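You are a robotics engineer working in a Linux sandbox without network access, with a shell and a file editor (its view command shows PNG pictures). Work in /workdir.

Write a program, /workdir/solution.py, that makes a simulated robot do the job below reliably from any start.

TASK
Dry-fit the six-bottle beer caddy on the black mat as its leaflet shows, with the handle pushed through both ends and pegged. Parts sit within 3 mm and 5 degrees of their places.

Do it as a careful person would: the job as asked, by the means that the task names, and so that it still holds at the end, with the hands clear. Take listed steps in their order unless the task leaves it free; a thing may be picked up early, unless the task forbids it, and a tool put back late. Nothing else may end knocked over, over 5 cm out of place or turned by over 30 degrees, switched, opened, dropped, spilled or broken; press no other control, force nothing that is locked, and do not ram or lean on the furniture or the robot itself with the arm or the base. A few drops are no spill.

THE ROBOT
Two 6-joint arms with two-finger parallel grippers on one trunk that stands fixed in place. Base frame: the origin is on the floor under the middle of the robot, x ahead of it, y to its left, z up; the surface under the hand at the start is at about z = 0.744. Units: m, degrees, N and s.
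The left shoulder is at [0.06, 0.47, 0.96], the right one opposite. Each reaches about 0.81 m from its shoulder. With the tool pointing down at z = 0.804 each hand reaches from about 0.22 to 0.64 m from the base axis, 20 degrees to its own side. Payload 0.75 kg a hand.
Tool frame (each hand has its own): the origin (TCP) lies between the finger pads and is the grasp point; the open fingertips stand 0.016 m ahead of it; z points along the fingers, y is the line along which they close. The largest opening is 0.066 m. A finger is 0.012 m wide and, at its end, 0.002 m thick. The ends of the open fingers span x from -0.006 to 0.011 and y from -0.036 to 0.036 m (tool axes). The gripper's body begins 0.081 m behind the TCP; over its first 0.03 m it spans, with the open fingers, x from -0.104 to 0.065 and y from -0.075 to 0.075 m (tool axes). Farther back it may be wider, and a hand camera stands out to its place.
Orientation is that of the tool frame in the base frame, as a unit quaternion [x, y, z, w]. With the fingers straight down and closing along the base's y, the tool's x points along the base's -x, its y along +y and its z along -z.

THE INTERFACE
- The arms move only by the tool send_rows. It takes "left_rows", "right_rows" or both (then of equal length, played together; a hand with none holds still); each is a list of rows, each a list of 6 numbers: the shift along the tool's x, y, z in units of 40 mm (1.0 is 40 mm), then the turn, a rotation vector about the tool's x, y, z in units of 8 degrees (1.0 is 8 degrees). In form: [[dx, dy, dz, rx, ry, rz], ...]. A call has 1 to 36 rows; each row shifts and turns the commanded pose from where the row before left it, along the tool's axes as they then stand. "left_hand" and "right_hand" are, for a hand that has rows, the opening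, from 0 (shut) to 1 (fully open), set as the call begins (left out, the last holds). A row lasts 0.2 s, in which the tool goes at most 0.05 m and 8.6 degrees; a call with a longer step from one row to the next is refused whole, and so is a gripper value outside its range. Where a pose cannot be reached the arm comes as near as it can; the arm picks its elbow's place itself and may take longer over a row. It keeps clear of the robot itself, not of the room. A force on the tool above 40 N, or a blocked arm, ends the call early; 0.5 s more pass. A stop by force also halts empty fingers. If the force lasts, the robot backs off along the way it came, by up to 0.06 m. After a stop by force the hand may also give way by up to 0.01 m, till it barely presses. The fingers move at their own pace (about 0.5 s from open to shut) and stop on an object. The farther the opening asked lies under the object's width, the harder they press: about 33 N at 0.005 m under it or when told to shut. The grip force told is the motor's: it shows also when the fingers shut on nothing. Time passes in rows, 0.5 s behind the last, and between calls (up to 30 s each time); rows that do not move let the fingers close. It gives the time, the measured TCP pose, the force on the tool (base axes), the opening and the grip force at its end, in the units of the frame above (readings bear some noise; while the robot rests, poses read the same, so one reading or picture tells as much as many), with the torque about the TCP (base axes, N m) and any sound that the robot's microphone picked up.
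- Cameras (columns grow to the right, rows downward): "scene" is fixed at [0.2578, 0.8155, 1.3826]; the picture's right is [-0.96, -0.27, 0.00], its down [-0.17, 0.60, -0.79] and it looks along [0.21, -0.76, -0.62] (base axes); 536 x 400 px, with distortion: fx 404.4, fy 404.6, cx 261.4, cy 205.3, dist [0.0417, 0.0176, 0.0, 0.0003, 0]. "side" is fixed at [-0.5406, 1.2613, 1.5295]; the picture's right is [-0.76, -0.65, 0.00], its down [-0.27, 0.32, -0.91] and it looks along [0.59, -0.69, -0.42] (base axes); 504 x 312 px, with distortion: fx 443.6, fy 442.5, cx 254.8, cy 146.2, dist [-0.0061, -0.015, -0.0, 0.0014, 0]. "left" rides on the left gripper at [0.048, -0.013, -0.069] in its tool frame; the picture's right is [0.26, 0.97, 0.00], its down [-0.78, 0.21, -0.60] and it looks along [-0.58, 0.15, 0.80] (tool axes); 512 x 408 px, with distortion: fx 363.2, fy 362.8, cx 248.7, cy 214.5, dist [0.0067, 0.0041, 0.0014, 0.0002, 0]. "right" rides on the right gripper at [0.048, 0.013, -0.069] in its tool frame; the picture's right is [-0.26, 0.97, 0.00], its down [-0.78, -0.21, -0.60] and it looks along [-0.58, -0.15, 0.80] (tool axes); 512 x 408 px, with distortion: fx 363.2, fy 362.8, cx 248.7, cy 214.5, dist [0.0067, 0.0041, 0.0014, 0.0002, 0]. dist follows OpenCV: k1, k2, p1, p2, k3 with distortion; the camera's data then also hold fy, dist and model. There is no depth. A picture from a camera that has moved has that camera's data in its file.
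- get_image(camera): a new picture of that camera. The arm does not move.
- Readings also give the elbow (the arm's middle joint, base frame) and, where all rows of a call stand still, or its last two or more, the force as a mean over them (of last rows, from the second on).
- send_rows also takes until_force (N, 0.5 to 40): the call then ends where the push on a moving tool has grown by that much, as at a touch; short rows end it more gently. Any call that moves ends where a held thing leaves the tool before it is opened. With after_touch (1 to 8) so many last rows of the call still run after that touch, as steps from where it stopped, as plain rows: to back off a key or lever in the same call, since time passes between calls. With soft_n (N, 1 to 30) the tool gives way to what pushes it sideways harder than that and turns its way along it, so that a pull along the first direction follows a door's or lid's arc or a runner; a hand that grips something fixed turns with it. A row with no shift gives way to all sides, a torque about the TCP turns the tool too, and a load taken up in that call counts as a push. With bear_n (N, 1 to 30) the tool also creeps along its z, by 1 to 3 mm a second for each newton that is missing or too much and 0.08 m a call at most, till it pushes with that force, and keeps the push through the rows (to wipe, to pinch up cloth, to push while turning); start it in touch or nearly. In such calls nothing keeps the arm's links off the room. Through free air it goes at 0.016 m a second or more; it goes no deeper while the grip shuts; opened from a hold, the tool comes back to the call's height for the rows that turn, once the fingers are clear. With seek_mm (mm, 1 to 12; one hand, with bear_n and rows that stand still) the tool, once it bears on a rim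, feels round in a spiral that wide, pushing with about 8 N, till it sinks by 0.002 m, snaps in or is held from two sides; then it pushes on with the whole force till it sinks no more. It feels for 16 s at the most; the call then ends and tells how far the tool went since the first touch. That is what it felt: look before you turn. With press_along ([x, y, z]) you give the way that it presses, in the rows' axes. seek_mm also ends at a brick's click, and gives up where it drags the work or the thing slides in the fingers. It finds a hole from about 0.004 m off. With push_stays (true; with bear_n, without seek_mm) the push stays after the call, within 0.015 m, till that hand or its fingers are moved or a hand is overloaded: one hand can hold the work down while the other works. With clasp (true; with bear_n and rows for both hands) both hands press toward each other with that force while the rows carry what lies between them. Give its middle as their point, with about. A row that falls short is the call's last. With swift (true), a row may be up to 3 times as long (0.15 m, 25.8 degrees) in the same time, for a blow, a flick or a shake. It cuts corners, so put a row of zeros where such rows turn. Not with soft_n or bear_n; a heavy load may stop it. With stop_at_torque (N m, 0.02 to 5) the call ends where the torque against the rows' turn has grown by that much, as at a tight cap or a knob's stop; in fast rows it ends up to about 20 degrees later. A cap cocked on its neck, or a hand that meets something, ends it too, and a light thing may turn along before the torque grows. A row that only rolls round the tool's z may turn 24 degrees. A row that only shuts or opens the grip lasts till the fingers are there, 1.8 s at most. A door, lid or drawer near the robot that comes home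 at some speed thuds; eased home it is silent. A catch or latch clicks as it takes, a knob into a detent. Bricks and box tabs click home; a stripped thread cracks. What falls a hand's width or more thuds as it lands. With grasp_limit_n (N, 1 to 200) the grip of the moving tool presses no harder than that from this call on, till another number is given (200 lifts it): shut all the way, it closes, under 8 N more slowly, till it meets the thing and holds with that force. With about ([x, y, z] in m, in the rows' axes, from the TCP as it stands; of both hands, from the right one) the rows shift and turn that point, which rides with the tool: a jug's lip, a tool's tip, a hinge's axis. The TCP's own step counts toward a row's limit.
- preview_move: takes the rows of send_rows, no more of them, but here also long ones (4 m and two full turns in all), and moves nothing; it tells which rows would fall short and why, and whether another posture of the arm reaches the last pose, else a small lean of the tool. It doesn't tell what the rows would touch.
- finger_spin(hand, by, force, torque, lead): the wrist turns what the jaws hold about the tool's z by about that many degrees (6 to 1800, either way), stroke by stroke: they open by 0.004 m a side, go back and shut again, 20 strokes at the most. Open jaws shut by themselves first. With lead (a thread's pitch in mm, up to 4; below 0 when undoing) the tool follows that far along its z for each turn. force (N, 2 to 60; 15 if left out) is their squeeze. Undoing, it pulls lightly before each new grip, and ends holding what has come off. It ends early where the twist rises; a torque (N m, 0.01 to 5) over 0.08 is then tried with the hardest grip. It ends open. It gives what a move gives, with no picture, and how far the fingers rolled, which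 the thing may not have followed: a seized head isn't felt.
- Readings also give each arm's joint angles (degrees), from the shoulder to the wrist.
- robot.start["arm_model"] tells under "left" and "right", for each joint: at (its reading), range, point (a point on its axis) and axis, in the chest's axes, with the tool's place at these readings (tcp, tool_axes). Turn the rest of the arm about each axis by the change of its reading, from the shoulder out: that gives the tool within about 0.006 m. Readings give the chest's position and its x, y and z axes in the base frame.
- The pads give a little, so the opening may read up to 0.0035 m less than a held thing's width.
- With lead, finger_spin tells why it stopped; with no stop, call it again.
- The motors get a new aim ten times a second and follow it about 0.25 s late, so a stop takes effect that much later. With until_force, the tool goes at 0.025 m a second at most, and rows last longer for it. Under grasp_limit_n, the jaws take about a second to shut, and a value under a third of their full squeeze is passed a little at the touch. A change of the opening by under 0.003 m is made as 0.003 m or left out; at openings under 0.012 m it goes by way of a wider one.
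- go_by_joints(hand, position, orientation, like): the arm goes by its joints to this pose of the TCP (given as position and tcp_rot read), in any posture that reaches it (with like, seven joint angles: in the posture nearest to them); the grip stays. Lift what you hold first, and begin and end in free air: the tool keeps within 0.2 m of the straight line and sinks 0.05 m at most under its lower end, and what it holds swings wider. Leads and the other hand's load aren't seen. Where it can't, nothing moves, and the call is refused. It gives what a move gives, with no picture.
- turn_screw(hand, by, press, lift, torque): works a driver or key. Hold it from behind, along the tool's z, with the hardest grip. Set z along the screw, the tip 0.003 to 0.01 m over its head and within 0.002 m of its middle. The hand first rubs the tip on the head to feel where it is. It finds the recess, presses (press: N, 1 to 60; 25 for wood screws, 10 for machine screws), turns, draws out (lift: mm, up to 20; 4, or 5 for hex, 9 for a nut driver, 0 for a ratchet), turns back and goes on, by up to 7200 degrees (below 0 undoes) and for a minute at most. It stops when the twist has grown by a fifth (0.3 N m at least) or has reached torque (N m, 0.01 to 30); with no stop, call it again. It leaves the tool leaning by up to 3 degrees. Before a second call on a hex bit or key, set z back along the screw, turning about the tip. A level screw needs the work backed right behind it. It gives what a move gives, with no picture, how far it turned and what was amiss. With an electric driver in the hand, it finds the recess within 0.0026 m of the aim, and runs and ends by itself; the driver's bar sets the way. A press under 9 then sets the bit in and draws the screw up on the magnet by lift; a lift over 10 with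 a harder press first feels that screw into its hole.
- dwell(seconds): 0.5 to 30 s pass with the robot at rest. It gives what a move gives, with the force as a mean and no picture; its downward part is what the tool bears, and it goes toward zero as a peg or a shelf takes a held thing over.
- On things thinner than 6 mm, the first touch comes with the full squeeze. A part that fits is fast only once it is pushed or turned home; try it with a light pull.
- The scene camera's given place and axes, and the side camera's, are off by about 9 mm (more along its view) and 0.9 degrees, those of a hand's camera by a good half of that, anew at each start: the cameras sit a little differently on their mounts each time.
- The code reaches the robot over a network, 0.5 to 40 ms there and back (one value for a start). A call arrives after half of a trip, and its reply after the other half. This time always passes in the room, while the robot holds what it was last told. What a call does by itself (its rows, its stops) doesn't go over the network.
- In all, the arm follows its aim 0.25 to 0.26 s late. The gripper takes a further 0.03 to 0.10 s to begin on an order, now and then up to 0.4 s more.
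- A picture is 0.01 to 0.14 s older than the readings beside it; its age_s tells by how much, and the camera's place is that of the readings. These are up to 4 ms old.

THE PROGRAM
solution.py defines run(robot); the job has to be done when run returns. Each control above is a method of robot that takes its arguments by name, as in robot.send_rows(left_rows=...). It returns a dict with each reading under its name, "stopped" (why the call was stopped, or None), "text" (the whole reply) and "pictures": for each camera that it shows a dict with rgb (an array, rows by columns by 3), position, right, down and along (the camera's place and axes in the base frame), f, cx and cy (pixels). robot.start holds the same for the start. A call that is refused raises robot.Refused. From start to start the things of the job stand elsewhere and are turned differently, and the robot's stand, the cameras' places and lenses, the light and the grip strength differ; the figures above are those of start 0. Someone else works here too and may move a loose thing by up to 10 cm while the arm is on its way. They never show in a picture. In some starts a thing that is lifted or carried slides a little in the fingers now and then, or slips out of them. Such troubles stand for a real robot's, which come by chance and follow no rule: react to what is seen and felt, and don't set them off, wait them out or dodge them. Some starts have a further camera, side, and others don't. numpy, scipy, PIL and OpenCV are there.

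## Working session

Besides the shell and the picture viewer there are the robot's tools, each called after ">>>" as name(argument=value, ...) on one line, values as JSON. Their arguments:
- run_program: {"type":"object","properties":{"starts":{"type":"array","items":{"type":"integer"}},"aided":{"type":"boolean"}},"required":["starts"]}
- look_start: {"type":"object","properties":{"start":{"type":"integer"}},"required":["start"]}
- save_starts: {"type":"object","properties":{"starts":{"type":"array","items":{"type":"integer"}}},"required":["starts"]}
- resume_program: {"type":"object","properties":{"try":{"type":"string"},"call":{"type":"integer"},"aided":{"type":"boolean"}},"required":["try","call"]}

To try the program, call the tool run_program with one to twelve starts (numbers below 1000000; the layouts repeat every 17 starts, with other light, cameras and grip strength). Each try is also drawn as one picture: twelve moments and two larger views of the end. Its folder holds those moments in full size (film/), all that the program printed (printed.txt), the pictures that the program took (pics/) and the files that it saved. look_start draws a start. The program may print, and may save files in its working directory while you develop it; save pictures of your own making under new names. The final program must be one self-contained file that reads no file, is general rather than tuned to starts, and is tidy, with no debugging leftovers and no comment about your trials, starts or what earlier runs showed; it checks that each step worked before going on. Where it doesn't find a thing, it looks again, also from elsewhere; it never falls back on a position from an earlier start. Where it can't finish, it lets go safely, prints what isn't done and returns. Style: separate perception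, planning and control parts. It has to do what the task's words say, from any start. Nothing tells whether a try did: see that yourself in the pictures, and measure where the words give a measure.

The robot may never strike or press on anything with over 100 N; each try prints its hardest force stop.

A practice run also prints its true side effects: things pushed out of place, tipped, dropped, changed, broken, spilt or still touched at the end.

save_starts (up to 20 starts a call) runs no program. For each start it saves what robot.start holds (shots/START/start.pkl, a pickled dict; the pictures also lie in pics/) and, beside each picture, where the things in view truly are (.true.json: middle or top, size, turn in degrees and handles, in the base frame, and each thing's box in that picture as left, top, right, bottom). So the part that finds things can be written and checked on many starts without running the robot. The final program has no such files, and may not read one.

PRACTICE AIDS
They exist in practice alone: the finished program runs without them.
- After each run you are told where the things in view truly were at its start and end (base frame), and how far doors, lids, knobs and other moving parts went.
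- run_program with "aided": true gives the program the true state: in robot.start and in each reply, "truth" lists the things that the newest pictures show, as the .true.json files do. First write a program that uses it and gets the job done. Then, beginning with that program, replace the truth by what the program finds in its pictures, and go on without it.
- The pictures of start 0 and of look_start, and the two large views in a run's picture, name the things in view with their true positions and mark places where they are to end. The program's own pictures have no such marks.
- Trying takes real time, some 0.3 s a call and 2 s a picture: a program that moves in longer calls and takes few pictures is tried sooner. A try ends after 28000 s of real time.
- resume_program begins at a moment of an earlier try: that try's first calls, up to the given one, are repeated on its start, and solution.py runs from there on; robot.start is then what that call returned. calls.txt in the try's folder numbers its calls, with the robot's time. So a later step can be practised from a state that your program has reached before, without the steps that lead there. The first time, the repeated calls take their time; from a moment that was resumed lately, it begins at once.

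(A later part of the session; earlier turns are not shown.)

```bash
cd /workdir && cat src/f_find.py src/l_crew.py
```

```text
# ---------------------------------------------------------------- perception: finding what is not where it was

class Marks:
    """Points spread evenly along the edges of a solid."""

    def __init__(self, edges, soft, count):
        lengths = norm(edges[:, 1] - edges[:, 0])
        ends = np.cumsum(lengths)
        at = (np.arange(count) + 0.5) * ends[-1] / count
        row = np.searchsorted(ends, at)
        along = unit(edges[row, 1] - edges[row, 0])
        self.point, self.step = edges[row, 1] - along * (ends[row] - at)[:, None], along * ends[-1] / count
        self.faces, self.soft = edges[row, 2:], soft[row]
        self.inner = self.point - 2.5 * MM * self.faces.sum(1)

    def shown(self, eyes):
        """For each place of an eye, the marks that are turned toward it."""
        first, second = (eyes @ face.T > np.sum(face * self.point, 1) for face in self.faces.transpose(1, 0, 2))
        return np.where(self.soft, first != second, first | second)


class Clue:
    """What one picture shows besides the things that are known."""

    CELL, FAR = 4, 5.0

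    def __init__(self, picture, eye, screens, bodies=(), table=None):
        """screens: boxes in whose outline nothing can be told; table: the pose of the table, if it is known."""
        self.picture, self.eye = picture, eye
        cells = np.dstack(np.meshgrid(*[np.arange(0, n, self.CELL) + self.CELL / 2 for n in picture.size]))
        ends = apply(eye, picture.rays(cells).reshape(-1, 3) * self.FAR)

        def depth(sets):
            shares = np.min([np.ones(len(ends)), *[boxes.entry(eye[:3, 3], ends) for boxes in sets]], 0)
            fine = np.kron(shares.reshape(cells.shape[:2]), np.ones((self.CELL, self.CELL)))
            return fine[:picture.size[1], :picture.size[0]].astype(np.float32) * self.FAR

        solids = [(body.shape, body.pose) for body in bodies] + ([] if table is None else [(TABLE_TOP, table)])
        screened = depth([screens])
        self.depth = np.minimum(screened, depth([shape.boxes.at(pose) for shape, pose in solids]))
        unknown = ((screened > self.depth) | (screened == self.FAR)).astype(np.uint8)
        if solids:
            known = Stretches(picture, eye, solids, range(len(solids)), screens, margin=-5)
            halves = known.normal[:, ::-1] * [0.5, -0.5] * known.length[:, None]
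            cv2.polylines(unknown, np.round(np.stack([known.pixel - halves, known.pixel + halves], 1)).astype(np.int32), False, 0, 3)
        self.edges, self.unknown = Edges(picture.edges.strength * unknown, picture.edges.angle), unknown > 0
        painted = depth([body.boxes.grown(2 * MM) for body in bodies if body.kind and body.kind.red])
        self.red = np.where((painted <= self.depth) & (painted < self.FAR), np.minimum(picture.redness, 0), picture.redness)

    def pixels(self, points):
        """The pixels of points in the camera's axes, their indices, and whether the points are in sight."""
        pixels = self.picture.project(points)
        u, v = np.moveaxis(np.clip(pixels + 0.5, 0, self.picture.size - 1).astype(np.int32), -1, 0)
        clear = (points[..., 2] > 0.03) & (points[..., 2] < self.depth[v, u] * 1.02 + 4 * MM)
        return pixels, (v, u), clear & self.picture.inside(pixels)

    def score(self, marks, poses, blur, red=None):
        return np.concatenate([self.weigh(marks, some, blur, red)[0] for some in np.array_split(poses, len(poses) // 500 + 1)])

    def weigh(self, marks, poses, blur, red):
        """For each pose of a solid: how much edge (pixels) speaks for it, less what speaks against it, and how much is in sight."""
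        to_camera = inv(self.eye) @ poses
        turns, places = to_camera[:, :3, :3].transpose(0, 2, 1), to_camera[:, None, :3, 3]
        shown = marks.shown(inv(to_camera)[:, :3, 3])
        points = (marks.point @ turns + places)[shown]
        pixels, index, clear = self.pixels(points)
        clear &= self.unknown[index]
        shown[shown], points, pixels = clear, points[clear], pixels[clear]
        steps = (marks.step @ turns)[shown]
        steps = (steps[:, :2] - points[:, :2] * steps[:, 2:] / points[:, 2:]) / points[:, 2:] * self.picture.focal
        values = self.edges.near(pixels, self.edges.layers(steps[:, ::-1] * [1, -1]), blur) - 0.2
        if red is not None:
            colour = self.red[self.pixels((marks.inner @ turns + places)[shown])[1]]
            values += 0.5 * colour if red else -0.5 * np.maximum(colour, 0)
        return [np.bincount(np.nonzero(shown)[0], weights * norm(steps), len(poses)) for weights in (values, 1)]

    def guesses(self, marks, turns, red, rng):
        """Poses, with these turns up to a heading, that lay some mark on some edge and rest about on what lies behind."""
        weights = self.edges.strength ** 2 * (self.depth < self.FAR)
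        if red:
            weights = weights * np.maximum(cv2.dilate(self.red, np.ones((5, 5))), 0.002)
        count = len(turns)
        v, u = np.divmod(np.searchsorted(np.cumsum(weights, dtype=float), rng.random(count) * weights.sum(dtype=float) * 0.9999), weights.shape[1])
        along = np.c_[-np.sin(self.edges.angle[v, u]), np.cos(self.edges.angle[v, u])]
        ray, beside = (self.picture.rays(np.c_[u, v] + step) @ self.eye[:3, :3].T for step in (0.0, along))
        plane, mark = np.cross(ray, beside), rng.integers(len(marks.point), size=count)
        point, step = (np.einsum("nij,nj->ni", turns, column[mark]) for column in (marks.point, marks.step))
        a, b = np.sum(plane[:, :2] * step[:, :2], 1), plane[:, 1] * step[:, 0] - plane[:, 0] * step[:, 1]
        either = np.arccos(np.clip(-plane[:, 2] * step[:, 2] / np.maximum(np.hypot(a, b), 1e-15), -1, 1))
        swing = rz(np.where(np.hypot(a, b) > 1e-12, np.arctan2(b, a) + either * rng.choice([-1, 1], count), rng.uniform(0, 7, count)))
        rise = point[:, 2] - (turns[:, 2] @ marks.point.T).min(1) + rng.normal(0, 12 * MM, count) * (rng.random(count) < 0.4)
        places = self.eye[:3, 3] + ray * (self.depth[v, u] - rise / np.maximum(-ray[:, 2], 0.2))[:, None]
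        return frame(swing @ turns, places - np.einsum("nij,nj->ni", swing, point))


class Finder:
    """Searches pictures for a part, in whatever pose it lies."""

    def __init__(self, world, sightings, refuted=()):
        """refuted: places at which the part has been looked for in vain."""
        self.world, self.rng = world, np.random.default_rng()
        bodies, bench = [body for body in world.present() if not isinstance(body.parent, Hand)], world.bench.pose
        self.ground = Boxes.join([TABLE.at(bench), *[body.boxes for body in bodies]])
        self.clues = [Clue(each.picture, bench @ each.eye, Boxes.join([each.screens, SURROUNDINGS]).at(bench), bodies, bench)
                      for each in sightings]
        self.close = [clue for clue, each in zip(self.clues, sightings) if each.name in HANDS]
        self.refuted = refuted

    def turns(self, part, count):
        """Turns in which the part may have come to rest: as it was, on one of its sides, or leaning."""
        size = part.shape.high - part.shape.low
        sides = np.array([ry(-90 * DEG), ry(90 * DEG), rx(90 * DEG), rx(-90 * DEG), np.eye(3), rx(np.pi), part.pose[:3, :3]])
        odds = np.r_[np.repeat(1 / size, 2), np.sum(1 / size)]
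        leans = self.rng.normal(0, 20 * DEG, (count, 3)) * (self.rng.random((count, 3)) < 0.25)
        return sides[self.rng.choice(7, count, p=odds / odds.sum())] @ Rotation.from_rotvec(leans).as_matrix()

    def score(self, part, marks, poses, blur):
        """What the pictures say for each pose; less if the part would float or stick in something."""
        score = sum(clue.score(marks, poses, blur, part.kind.red) for clue in self.clues)
        for place in self.refuted:
            score[norm(poses[:, :3, 3] - place) < 0.3 * part.shape.radius + 10 * MM] = 0
        rows, boxes = score > 0, part.shape.boxes
        core = [np.argmax(np.prod(boxes.halves, 1))]
        floating = np.maximum(boxes.at(poses[rows]).clearance(self.ground, 30 * MM), 0)
        sunk = Boxes(boxes.poses[core], boxes.halves[core]).at(poses[rows]).clearance(self.ground, 0)
        score[rows] /= 1 + (floating / (12 * MM)) ** 2 + (sunk / (8 * MM)) ** 2
        return score

    def witnesses(self, part, pose):
        """The places of the hand cameras that have seen a part plainly at a pose."""
        marks = Marks(part.shape.edges, part.shape.soft, 300)
        weighed = [(clue, *np.ravel(clue.weigh(marks, pose[None], 2.5, part.kind.red))) for clue in self.close]
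        return [clue.eye[:3, 3] for clue, score, amount in weighed if score > max(0.22 * amount, 400 * part.shape.radius + 25)]

    def best(self, part):
        """The pose for which the pictures speak most, and by how much (pixels of edge)."""
        shape, rng = part.shape, self.rng
        marks, poses = Marks(shape.edges, shape.soft, 130), []
        for clue in self.clues:
            guesses = clue.guesses(marks, self.turns(part, 5000), part.kind.red, rng)
            poses.append(guesses[np.argsort(-clue.score(marks, guesses, 4, part.kind.red))[:150]])
        poses = np.concatenate([*poses, part.pose[None]])
        scores = self.score(part, marks, poses, 4)
        size = shape.high - shape.low
        stride = np.r_[4 * MM + 0.06 * size, 12 * MM / np.sqrt(np.sum(size ** 2) - size ** 2)]
        for kept, blur, share in ((100, 4, 1), (70, 4, 1), (50, 4, 0.7), (30, 2.5, 0.6), (20, 2.5, 0.5), (12, 2.5, 0.3),
                                  (8, 1.5, 0.3), (6, 1.5, 0.2), (4, 1.5, 0.15), (3, 1.5, 0.1)):
            poses = poses[np.argsort(-scores)[:kept]]
            steps = rng.normal(size=(len(poses), 900 // kept, 6)) * stride * share
            steps *= (rng.random(steps.shape) < 0.45) * (np.arange(steps.shape[1]) > 0)[:, None]
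            turns = Rotation.from_rotvec(steps[..., 3:].reshape(-1, 3)).as_matrix().reshape(*steps.shape[:2], 3, 3)
            heirs = poses[:, None] @ frame(turns, steps[..., :3] + shape.middle - turns @ shape.middle)
            scores = self.score(part, marks, heirs.reshape(-1, 4, 4), blur).reshape(len(poses), -1)
            poses, scores = heirs[np.arange(len(poses)), np.argmax(scores, 1)], scores.max(1)
        return poses[np.argmax(scores)], scores.max()


def bench_guesses(world):
    """For each camera, the pose of the bench that fits its picture best."""
    solids = [(shape, np.eye(4)) for shape in (*RACKS, MAT)] + [(kind.shape, pose) for kind, pose, _ in RACKED]
    edges = np.vstack([shape.edges @ pose[:3, :3].T + np.outer([1, 1, 0, 0], pose[:3, 3]) for shape, pose in solids])
    soft, rng = np.concatenate([shape.soft for shape, _ in solids]), np.random.default_rng(0)
    marks, arms = Marks(edges, soft, 500), Boxes.join([hand.boxes() for hand in world.hands.values()])
    for name, picture in sorted(world.pictures.items(), key=lambda item: item[0] in HANDS):
        clue = Clue(picture, world.cameras[name].pose, arms)
        steps = rng.uniform([0.4, -0.3, -25 * DEG], [0.7, 0.3, 25 * DEG], (12000, 3))
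        for blur, jitter in ((5, 12), (4, 6), (2.5, 3), (1.5, 1)):
            poses = frame(rz(steps[:, 2]), np.c_[steps[:, :2], np.full(len(steps), TABLE_HEIGHT)])
            order = np.argsort(-clue.score(marks, poses, blur))[:60]
            steps = np.repeat(steps[order], 20, 0) + rng.normal(size=(1200, 3)) * jitter * [MM, MM, 0.25 * DEG]
        yield poses[order[0]]


def first_sight(start):
    """The world as the first pictures show it, and the sightings of it."""
    tried = []
    for bench in bench_guesses(World(start)):
        world = World(start)
        world.furnish(bench)
        sightings = [Sighting(world, name, world.pictures[name]) for name in sorted(world.pictures, key=HANDS.__contains__)]
        for sighting in sightings:
            if sighting.name in HANDS:
                sighting.lay([world.hands[sighting.name]])
            sighting.absorb()
        for sighting in sightings:
            sighting.assess()
        support = min(sighting.total(world.present()).support[0] for sighting in sightings if sighting.name in HANDS)
        tried.append((support, world, sightings))
        if support > 0.4:
            break
    return max(tried, key=lambda each: each[0])


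# ---------------------------------------------------------------- control: both arms and the cameras

class Crew:
    """Takes pictures and moves the arms, keeping each out of the other's way."""

    RESTS = np.array([20, -22, 108, 0, 80, 20]) * DEG

    def __init__(self, robot, world):
        self.robot, self.world = robot, world
        self.drives = {hand: Drive(robot, world, hand) for hand in world.hands.values()}

    def look(self, name, recent=None):
        sighting = Sighting(self.world, name, Picture(self.robot.get_image(camera=name)["pictures"][name]))
        sighting.absorb()
        if name in HANDS:
            sighting.review(recent)
        return sighting

    def space(self, hand, opening=None, others=None):
        part = self.world.held(hand)
        return Space(self.world, hand, opening, part and (part, part.value), others=others)

    def sweep(self, hand, tools, opening=None):
        """The room that an arm and its load take in some tool poses."""
        part = self.world.held(hand)
        return ([Space.arm_of(hand, q, opening) for q in hand.linkage.joints(tools)]
                + ([part.shape.boxes.at(tool @ part.value).grown(8 * MM) for tool in tools] if part else []))

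    def rest(self, hand):
        if norm(hand.q - self.RESTS) > 0.1:
            space = self.space(hand)
            self.drives[hand].travel(space, space.route(hand.q, self.RESTS))

    def go(self, hand, q, opening=None, further=()):
        """Brings an arm to joint angles. The other, if it is idle, first makes room for that and for further tool poses."""
        other = self.world.other(hand)
        room = self.sweep(hand, np.array([hand.linkage.tool(q), *further]), opening)
        if not self.world.held(other) and Space.arm_of(other).clearance(Boxes.join(room), 0.02) < 0.01:
            self.rest(other)
        space = self.space(hand, opening and max(opening, hand.opening))
        try:
            corners = space.route(hand.q, q, patience=150)
        except NoWay:
            if not self.world.held(other):
                self.rest(other)
            space = self.space(hand, opening and max(opening, hand.opening))
            corners = space.route(hand.q, q)
        self.drives[hand].travel(space, corners, opening)

    def post(self, watcher, question, others=(), used=()):
        """The posture from which an idle arm answers a question best, clear of further boxes."""
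        opening, watcher.opening = watcher.opening, FULL_OPEN
        try:
            space = self.space(watcher, others=[Space.arm_of(self.world.other(watcher)), *others])
            return Lookout(self.world, watcher, used).best(space, question)[0]
        finally:
            watcher.opening = opening

    def stand(self, watcher, q):
        if norm(watcher.q - q) > DEG or watcher.opening < FULL_OPEN - 5 * MM:
            self.go(watcher, q, FULL_OPEN)

    def inspect(self, part, used=()):
        """Looks closely, with an idle hand, at where a part is thought to be."""
        at = part.pose @ frame(place=part.shape.middle)
        for watcher in sorted(self.world.idle(), key=lambda hand: norm(hand.linkage.shoulder - at[:3, 3])):
            with suppress(NoWay):
                with doubting(self.world, part):
                    q = self.post(watcher, Question(self.world, part, (part.parent, at, spread(1, np.inf))), used=used)
                self.stand(watcher, q)
                return self.look(watcher.name, part)
        raise NoWay(f"the {part.kind.name} cannot be looked at")


class Search:
    """Makes sure that the loose parts are where they are thought to be, and finds those that are not."""

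    def __init__(self, crew, sightings=()):
        self.crew, self.world, self.sightings = crew, crew.world, list(sightings)

    def check(self, part):
        used = []
        while not part.lost and abs(part.sureness) < 1 and len(used) < 3:
            part.trust = np.maximum(part.trust, 0)
            self.sightings.append(self.crew.inspect(part, used))
            used.append(self.world.cameras[self.sightings[-1].name].pose[:3, 3])
        if part.trust[0] < 1 or part.sureness < 0:
            self.world.lose(part)
        else:
            part.trust = np.maximum(part.trust, 1)

    def sweep(self, unseen):
        views = [(*Lookout(self.world, hand).widest(self.crew.space(hand, FULL_OPEN), unseen), hand) for hand in self.world.idle()]
        _, q, hand = max(views, key=lambda view: view[0])
        self.crew.stand(hand, q)
        return self.crew.look(hand.name)

    def seek(self, part):
        """Follows the best guess until two cameras from different sides bear it out."""
        if all(sighting.name in HANDS for sighting in self.sightings):
            self.sightings += [self.crew.look(name) for name in self.world.cameras if name not in HANDS]
        unseen, refuted, used, best = Unseen(self.world, part.pose[:3, 3]), [], [], (0, 0, None)
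        for sighting in self.sightings:
            unseen.strike(sighting)
        for _ in range(14):
            finder = Finder(self.world, self.sightings, refuted)
            pose, score = finder.best(part)
            witnesses = finder.witnesses(part, pose)
            best = max(best, (len(witnesses), score, pose), key=lambda guess: guess[:2])
            sights = unit(np.reshape(witnesses, (-1, 3)) - pose[:3, 3])
            if np.min(sights @ sights.T, initial=1) < np.cos(15 * DEG):
                best = (2, score, pose)
                break
            if norm(pose[:3, 3] - part.pose[:3, 3]) > 0.03:
                used = []
            if score > 20 and len(used) < 3:
                part.reset(pose, spread(3, 3))
                self.sightings.append(self.crew.inspect(part, used + witnesses))
                used.append(self.world.cameras[self.sightings[-1].name].pose[:3, 3])
            else:
                refuted += [pose[:3, 3]] if score > 20 else []
                self.sightings.append(self.sweep(unseen))
            unseen.strike(self.sightings[-1])
        if best[0]:
            part.reset(best[2], spread(1.5, 3 if part.kind is PEG else 1))
            part.lost, part.trust[:] = False, (1, 0)
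            self.check(part)
        part.sought = part.lost

    def run(self, parts):
        self.world.searching = True
        try:
            for part in parts:
                self.check(part)
            for part in sorted(parts, key=lambda each: -each.shape.radius):
                if part.lost:
                    self.seek(part)
        finally:
            self.world.searching = False
```

```bash
cd /workdir && cat src/m_work.py src/n_job.py
```

```text
# ---------------------------------------------------------------- control: taking, handing over and fitting a part

class Handling:
    """Brings one part into one place."""

    SLIDE = spread((0.7, 0.2, 0.7), (0.4, 1.2, 0.4))  # how a part may shift between the pads when it is pushed

    def __init__(self, crew, part, place=None, fittings=()):
        self.crew, self.world, self.part, self.place = crew, crew.world, part, place
        self.planner = Planner(crew.world, part, fittings)

    @property
    def pads(self):
        return self.part.parent.pose @ frame(place=PAD)

    def look(self, hand):
        return self.crew.look(hand.name, self.part)

    def way_off(self, hand, grip, width):
        """A straight way of the fingers off the part, as tool poses in its axes, and how wide they can open on it."""
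        pose, others = self.part.pose, [Space.arm_of(self.world.other(hand), margin=0)]
        lines, _ = self.planner.exits(self.planner.space(hand, width, others), (pose @ grip)[None], grip[None], Planner.GRACE)
        tools = np.array([pose @ grip, *lines[0]])
        widths = width + np.array([0, 6, 12, 20]) * MM
        room = np.array([(self.planner.space(hand, each, others).clearance(hand.linkage.joints(tools), 8 * MM).min(),
                          hand.linkage.hand(each + SPARE).at(tools).clearance(self.part.boxes, 3 * MM).min()) for each in widths])
        return inv(pose) @ lines[0], widths[np.all(room >= room[0] - 0.5 * MM, 1)][-1] + SPARE

    def approach(self, hold):
        """Brings the open hand before the part and looks. Gives the way in, or None if the part is not where that led."""
        part, hand = self.part, hold.hand
        line, opening = self.way_off(hand, hold.grip, hold.width)
        aim = part.pose @ hold.grip
        q = hand.linkage.joints(part.pose @ line[-1])
        wide = self.crew.space(hand, FULL_OPEN, []).clearance(q) > 15 * MM
        self.crew.go(hand, q, FULL_OPEN if wide else opening, np.array([aim, part.pose @ line[1]]))
        part.trust = np.minimum(part.trust, 0.5)
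        self.look(hand)
        if part.trust[0] < 0.5 or part.sureness < 0:
            raise Trouble(f"the {part.kind.name} is not where it was")
        space = self.planner.space(hand, hold.width)
        free = space.reach(part.pose @ np.array([hold.grip, *line]), MM)[1] > -2 * Planner.GRACE
        return (line, opening) if free and norm(gap(aim, part.pose @ hold.grip) / spread(20, 15)) < 1 else None

    def take(self, hold):
        """Shuts a hand on the part, wherever that rests or is held. Tells whether the plan still held."""
        part, hand, drive = self.part, hold.hand, self.crew.drives[hold.hand]
        way = self.approach(hold)
        if way is None:
            return False
        line, opening = way
        tools = part.pose @ line
        try:
            drive.glide(tools[-2::-1], 12 * MM, opening)
            at = part.pose @ hold.grip @ frame(place=PAD)
            if Question(self.world, part, (hand, at, spread(1.0, 1.5))).doubt() > 1:
                self.look(hand)
            drive.glide([part.pose @ hold.grip], 5 * MM)
            drive.settle(part.pose @ hold.grip, at, spread((1.5, 1, 1), 1.5), 2)
            drive.grip(0)
            if not max(hold.width - 4.5 * MM, EMPTY) < hand.opening < hold.width + 2.5 * MM:
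                raise Trouble(f"the fingers missed the {part.kind.name}")
        except Trouble:
            part.trust[:] = 0
            drive.grip(opening)
            drive.glide(tools[1:], 12 * MM)
            raise
        part.attach(hand)
        part.disturb(spread((0.5, 4, 0.5), (3, 0.7, 3)), self.pads)
        misses = gap(np.eye(4), inv(self.pads) @ hand.pose @ inv(hold.grip) @ inv(part.pose) @ self.pads)
        part.constrain(hand, self.pads, misses, spread((np.inf, 0.4, np.inf), (1, np.inf, 1)))
        return True

    def pick(self, hold):
        if self.take(hold):
            self.crew.drives[hold.hand].glide(hold.way[-2::-1] @ inv(hold.way[-1]) @ hold.hand.pose, 10 * MM)
            self.part.disturb(self.SLIDE, self.pads)

    def carry(self, pose, further=()):
        hand = self.part.parent
        self.crew.go(hand, hand.linkage.joints(pose @ inv(self.part.value)), further=[each @ inv(self.part.value) for each in further])

    def leave(self, hand, width):
        """Opens the fingers and draws them off the part."""
        line, opening = self.way_off(hand, inv(self.part.pose) @ hand.pose, width)
        self.crew.drives[hand].grip(opening)
        self.crew.drives[hand].glide(self.part.pose @ line[:3], 12 * MM)

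    def hand_over(self, giver, taker):
        self.carry(taker.pose, [taker.pose])
        if self.take(taker):
            self.leave(giver.hand, giver.width)
            self.part.disturb(self.SLIDE, self.pads)

    def put_down(self):
        hand, pose = self.part.parent, self.planner.resting_place()
        self.carry(moved(pose, 0.06 * EZ))
        self.move([moved(pose, -2 * MM * EZ)], 5 * MM, free=False)
        self.part.attach(self.world.bench)
        self.part.trust[:] = 0
        self.leave(hand, hand.opening)

    def move(self, poses, pace, free=True):
        self.crew.drives[self.part.parent].glide(np.array(poses) @ inv(self.part.value), pace, free=free)

    def question(self, fitting, stage):
        support, point = fitting.mates[stage.mate]
        at, ignored = fitting.seat(stage.mate) @ frame(place=point), np.full(3, np.inf)
        return Question(self.world, self.part, (support, at, np.r_[stage.tolerance[:3], ignored]),
                        (self.world.floor, at, np.r_[ignored, stage.tolerance[3:]]))

    def watch(self, fitting, stage, used):
        """Brings the idle hand's camera to where it will see the start of a stage best."""
        hand = self.part.parent
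        start = fitting.seat(stage.mate) @ stage.path[0] @ inv(self.part.value)
        room = self.crew.sweep(hand, np.array([hand.pose, fitting.seat(stage.mate) @ stage.path[-1] @ inv(self.part.value)]))
        with supposing(self.world, hand, hand.linkage.joints(start)):
            q = self.crew.post(self.world.other(hand), self.question(fitting, stage), room, used)
        self.crew.stand(self.world.other(hand), q)

    def sight(self, fitting, stage):
        """Looks, if need be from several sides, until the part and the caddy are both plainly seen."""
        part, watcher, used = self.part, self.world.other(self.part.parent), []
        part.trust[:] = 0
        for _ in range(4):
            self.watch(fitting, stage, used)
            sighting = self.look(watcher)
            if min(sighting.evidence[part].support[0], sighting.total(self.world.family(self.world.floor)).support[0]) > 0.3:
                for eye in (watcher, part.parent):
                    if part.sureness < 1:
                        self.look(eye)
                if part.sureness >= 1:
                    return
            used.append(sighting.camera.pose[:3, 3])
            part.disturb(self.SLIDE * 3, self.pads)
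        raise Trouble(f"the {part.kind.name} or the caddy is not seen where it should be")

    def line_up(self, fitting, stage):
        """Brings the part to the start of a stage, as exactly as that needs."""
        hand, watcher = self.part.parent, self.world.other(self.part.parent)
        self.sight(fitting, stage)
        if not np.isfinite(self.planner.present_cost([fitting], np.eye(4)[None], 3 * Planner.GRACE)[0]):
            raise Trouble(f"the {self.part.kind.name} has shifted too far in the fingers")
        self.move([fitting.seat(stage.mate) @ stage.path[0]], 8 * MM)
        for eye in (watcher, hand):
            if self.question(fitting, stage).doubt() > 1:
                self.look(eye)
        if self.part.sureness < 1:
            self.look(watcher)
        at = self.question(fitting, stage).terms[0][1]
        self.crew.drives[hand].settle(fitting.seat(stage.mate) @ stage.path[0] @ inv(self.part.value), at, stage.tolerance * 1.2)

    def remainder(self, fitting, stage):
        """Looks how far the part has stayed short of the end of a stage, and how far it has gone astray."""
        self.part.disturb(self.SLIDE, self.pads)
        self.jostle()
        sighting = self.look(self.world.other(self.part.parent))
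        if sighting.total(self.world.family(self.world.floor)).support[0] < 0.15:
            raise Trouble("the caddy has been pushed out of place")
        points = np.array([point for _, point in fitting.mates])
        misses = points - local(fitting.seat(stage.mate), apply(self.part.pose @ inv(stage.path[-1]), points))
        return np.max(misses @ stage.way), norm(np.cross(misses, stage.way)).max()

    def stroke(self, fitting, stage):
        """Moves the part along a stage's path, and presses on where the joint guides it. Tells whether it got there."""
        guided, drive = stage.tolerance is None, self.crew.drives[self.part.parent]
        self.move(fitting.seat(stage.mate) @ np.array(stage.path[1:]), 6 * MM if guided else 2 * MM, free=False)
        short, astray = self.remainder(fitting, stage)
        for _ in range(3 * guided):
            if abs(short) > stage.slack and astray < 4 * MM:
                push = fitting.seat(stage.mate)[:3, :3] @ stage.way * np.clip(short, -5 * MM, 5 * MM)
                drive.send([moved(drive.aim, push * share) for share in (0.5, 1, 1)])
                short, astray = self.remainder(fitting, stage)
        return short < max(stage.slack, 2 * MM) and astray < 6 * MM

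    def jostle(self):
        """Allows for what a touch may have done to the caddy."""
        self.world.floor.disturb(spread((0.3, 0.3, 0), (0, 0, 0.15)))
        for part in self.world.fitted():
            if part is not self.world.floor:
                part.disturb(spread((1.5 if part.kind is HANDLE else 0.1, 0.1, 0.1), (0.7 if part.kind is PANEL else 0.3, 0.05, 0.05)))

    def tip_up(self, hand, seat, width):
        """Leads a leaning part upright between the loosened fingers, until it stays so."""
        part, drive, beyond = self.part, self.crew.drives[hand], 0.0
        point = local(part.pose, apply(hand.pose, PAD)) * [1, 0, 1]
        for _ in range(6):
            lean = local(seat, apply(part.pose, point))[1]
            if abs(lean) < 3 * MM:
                return
            beyond -= np.sign(lean) * 2 * MM
            drive.grip(width + 7 * MM)
            drive.glide([moved(hand.pose, apply(seat, point + beyond * EY) - apply(hand.pose, PAD))], 3 * MM)
            drive.grip(width + 22 * MM)
            part.reset(seat, spread(0.5, (7, 0.3, 0.4)))
            self.look(self.world.other(hand))

    def drag(self, hand, target):
        """Takes the floor by one end and brings that end to where it is in the target pose."""
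        floor, drive = self.part, self.crew.drives[hand]
        holds = self.planner.holds(hand, self.planner.options(hand, floor.pose[None]))
        if not holds:
            return
        hold = min(holds.values(), key=lambda each: each.cost)
        end = apply(hold.grip, PAD)
        if norm((apply(floor.pose, end) - apply(target, end))[:2]) < 1.5 * MM:
            return
        if not self.take(hold):
            return
        along = np.sign(end[0]) * (apply(target, end) - apply(floor.pose, end * [-1.05, 1, 1]))
        turn = about(apply(floor.pose, end), rz(np.arctan2(along[1], along[0]) - heading(floor.pose)))
        height, tool = floor.pose[2, 3], moved(turn @ hand.pose, (apply(target, end) - apply(floor.pose, end)) * [1, 1, 0])
        drive.glide([moved(hand.pose, 5 * MM * EZ), moved(tool, 5 * MM * EZ)], 2 * MM, free=False)
        for _ in range(3):
            miss = (tool[:3, 3] - hand.pose[:3, 3]) * [1, 1, 0]
            if norm(miss) > 0.8 * MM:
                drive.send([moved(drive.aim, miss * share) for share in (0.5, 1, 1)])
        drive.glide([tool], 2 * MM, free=False)
        floor.attach(self.world.bench)
        floor.reset(frame(rz(heading(floor.pose)), (*floor.pose[:2, 3], height)), spread((2, 2, 0.3), (0.1, 0.1, 1)))
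        self.leave(hand, hold.width)
        self.crew.stand(hand, self.crew.post(hand, Question(self.world, floor, (self.world.mat, floor.pose, spread(1, 0.3)))))
        self.look(hand)

    def insert(self, fitting):
        for number in range(len(fitting.stages(0))):
            for wiggle in (2, 2.5, 3, 3.5):
                stage = fitting.stages(wiggle)[number]
                if stage.tolerance is not None:
                    self.line_up(fitting, stage)
                if self.stroke(fitting, stage):
                    break
                self.move([fitting.seat(stage.mate) @ stage.path[0]], 6 * MM, free=False)
                self.jostle()
            else:
                raise Trouble(f"the {self.part.kind.name} does not go in")

    def back_out(self, fitting):
        self.move(fitting.way_to(self.part.pose)[0][-2::-1], 6 * MM, free=False)
        self.jostle()

    def fit(self, hold):
        part, fitting, hand = self.part, hold.fitting, hold.hand
        part.relabel(inv(hold.twin))
        outline = fitting.outline()
        self.carry(outline[0], outline[1::2])
        try:
            self.insert(fitting)
        except Trouble:
            if not part.lost:
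                self.back_out(fitting)
            raise
        part.attach(self.world.floor)
        part.place, part.trust[:] = self.place, 0
        if part.kind is LONG:
            self.tip_up(hand, fitting.seat(), hold.width)
        self.leave(hand, hold.width)
        if part.kind is not HANDLE:
            part.reset(fitting.seat(), spread(0.5, (1.5, 0.3, 0.4)))
        self.jostle()
        self.look(self.world.other(hand))

    def run(self):
        for _ in range(10):
            holds = self.planner.plan()
            if self.part.parent is not holds[0].hand:
                self.pick(holds[0])
            elif len(holds) > 1:
                self.hand_over(*holds)
            else:
                return self.fit(holds[0])
        raise NoWay(f"no good grip was found on the {self.part.kind.name}")


# ---------------------------------------------------------------- control: the whole job

def misfit(world, part, place, point=(0, 0, 0)):
    """The step from a place to a part, taken at a point of the part, and the twin of the part that is nearest."""
    errors = inv(world.floor.pose @ place) @ part.pose @ part.kind.twins
    nearest = np.argmin(norm(rotvec(errors)))
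    return np.r_[apply(errors[nearest], point) - point, rotvec(errors[nearest])], part.kind.twins[nearest]


def first_look(robot):
    """Finds the bench; if the first pictures do not show it, from higher up."""
    start = robot.start
    for _ in range(4):
        support, world, sightings = first_sight(start)
        if support > 0.42:
            return world, sightings
        rows = [[0, 0, -0.4, 0, 0, 0.5]] * 2 + [[0] * 6]
        start = robot.send_rows(left_rows=rows, right_rows=rows)
        start["pictures"] = {name: robot.get_image(camera=name)["pictures"][name] for name in robot.start["pictures"]}
    raise Trouble("the kit was not found")


class Job:
    """Follows the leaflet, and mends what goes wrong on the way."""

    TRIES = 10
    ASKEW = 3.7 * DEG  # the turn of the floor on the mat that brings the far slots within reach

    def __init__(self, robot):
        self.world, self.sightings = first_look(robot)
        self.crew = Crew(robot, self.world)

    def persist(self, step, *arguments):
        upset = False
        for _ in range(self.TRIES):
            try:
                if upset:
                    self.recover()
                return step(*arguments)
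            except (Trouble, self.crew.robot.Refused, np.linalg.LinAlgError) as trouble:
                print("Trouble:", trouble)
                upset = not isinstance(trouble, NoWay)
        raise Trouble("too many tries have failed")

    def recover(self):
        """Opens the fingers that hold nothing, and looks at the caddy and at what is held."""
        for hand, drive in self.crew.drives.items():
            if drive.shut and not self.world.held(hand):
                drive.grip(hand.opening + SPARE)
        self.world.floor.disturb(spread((1, 1, 0), (0, 0, 0.5)))
        for hand in self.world.hands.values():
            part = self.world.held(hand)
            if part:
                part.disturb(Handling.SLIDE * 3, hand.pose @ frame(place=PAD))
                self.crew.look(hand.name, part)

    def take_stock(self, parts):
        sightings, self.sightings = self.sightings, []
        Search(self.crew, sightings).run(parts)

    def survey(self):
        for sighting in self.sightings:
            if sighting.name in HANDS:
                sighting.review()
        self.take_stock(self.world.parts())

    def set_floor(self):
        world = self.world
        side = 1 if world.bench.pose[1, 3] > 0.04 else -1
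        for _ in range(4):
            self.take_stock([world.floor])
            if world.floor.lost:
                raise Trouble("the floor was not found")
            target = world.mat.pose @ shift(x=-MM) @ frame(rz(side * self.ASKEW)) @ ON_MAT
            if world.floor.pose[:3, 0] @ target[:3, 0] < 0:
                world.floor.relabel(FLOOR.twins[1])
            ends = np.outer([1, -1], [0.125, 0, 0])
            misses = norm((apply(world.floor.pose, ends) - apply(target, ends))[:, :2])
            if misses.max() < 1.8 * MM:
                return
            for hand, miss in zip(("right", "left"), misses):
                if miss > 1.5 * MM:
                    Handling(self.crew, world.floor).drag(world.hands[hand], target)

    def adopt(self, part, place):
        """Counts a part as fitted if it sits in a place, and otherwise as loose. The joints hold it along and across."""
        step, twin = misfit(self.world, part, place)
        sits = not part.lost and np.all(np.abs(step) < spread((5, 3.5, 2.8), (10, 10 if part.kind is PEG else 2.5, 10)))
        if part.place is not None and not sits:
            part.trust[:] = 0
        part.attach(self.world.floor if sits else self.world.bench)
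        part.place = place if sits else None
        if sits:
            part.relabel(twin)
        return sits

    def choose(self, kind, failed):
        """The part to take next: first one that is in the way, and rather not one that has others on it or has failed."""
        def cost(part):
            others = Boxes.join([TABLE, *[each.boxes for each in self.world.loose() if each is not part and not each.lost]])
            buried = part.shape.boxes.at(moved(part.pose, 25 * MM * EZ)).clearance(others, 0) < 0
            in_the_way = part.boxes.clearance(CADDY.at(self.world.floor.pose), 0) < 0
            return not in_the_way, failed.count(part) + 1.5 * buried

        parts = [part for part in self.world.loose(kind) if not part.lost]
        if not parts:
            raise Trouble(f"no {kind.name} was found")
        return min(parts, key=cost)

    def fill(self, kind, fittings, place, failed):
        world = self.world
        part = next((part for part in world.parts(kind) if isinstance(part.parent, Hand) or part.place is place), None)
        if part is None:
            self.take_stock([part for part in world.loose() if not (part.lost and part.sought and part.kind is not kind)])
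            if any(self.adopt(part, place) for part in world.loose(kind)):
                return
            part = self.choose(kind, failed)
        if part.place is None:
            handling = Handling(self.crew, part, place, fittings(world, place))
            try:
                handling.run()
            except NoWay:
                failed.append(part)
                if failed.count(part) % 3 == 0 and isinstance(part.parent, Hand):
                    handling.put_down()
                raise
        Search(self.crew).check(part)
        if not self.adopt(part, place):
            raise Trouble(f"the {kind.name} does not sit in its place")

    def inspect(self):
        """Looks at the caddy from both ends."""
        for hand in self.world.idle():
            panel = min(self.world.fitted(PANEL), key=lambda each: norm(each.pose[:3, 3] - hand.linkage.shoulder))
            self.crew.inspect(panel)

    def let_go(self):
        for hand in self.world.hands.values():
            if self.world.held(hand):
                Handling(self.crew, self.world.held(hand)).put_down()
        for hand in self.world.hands.values():
            self.crew.rest(hand)

    def steps(self):
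        return [(self.survey,), (self.set_floor,),
                *[(self.fill, kind, fittings, kind.places[k], []) for kind, fittings, numbers in STEPS for k in numbers],
                (self.inspect,)]

    def report(self):
        faults = [f"one {part.kind.name} is not fitted" for part in self.world.parts() if part.place is None]
        for part in self.world.fitted():
            distance, angle = norm(misfit(self.world, part, part.place, part.shape.middle)[0].reshape(2, 3))
            if distance > 3 * MM or angle > 5 * DEG + np.pi / len(part.kind.twins) * (part.kind is PEG):
                faults.append(f"one {part.kind.name} sits {distance / MM:.1f} mm and {angle / DEG:.1f} degrees off")
        print("Not done: " + "; ".join(faults) if faults else "The caddy is assembled.")

    def run(self):
        try:
            for step in self.steps():
                self.persist(*step)
        except Trouble as trouble:
            print("Giving up:", trouble)
        with suppress(Trouble):
            self.persist(self.let_go)
        self.report()


def run(robot):
    try:
        job = Job(robot)
    except Trouble as trouble:
        print("Nothing is done:", trouble)
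    else:
        job.run()
```

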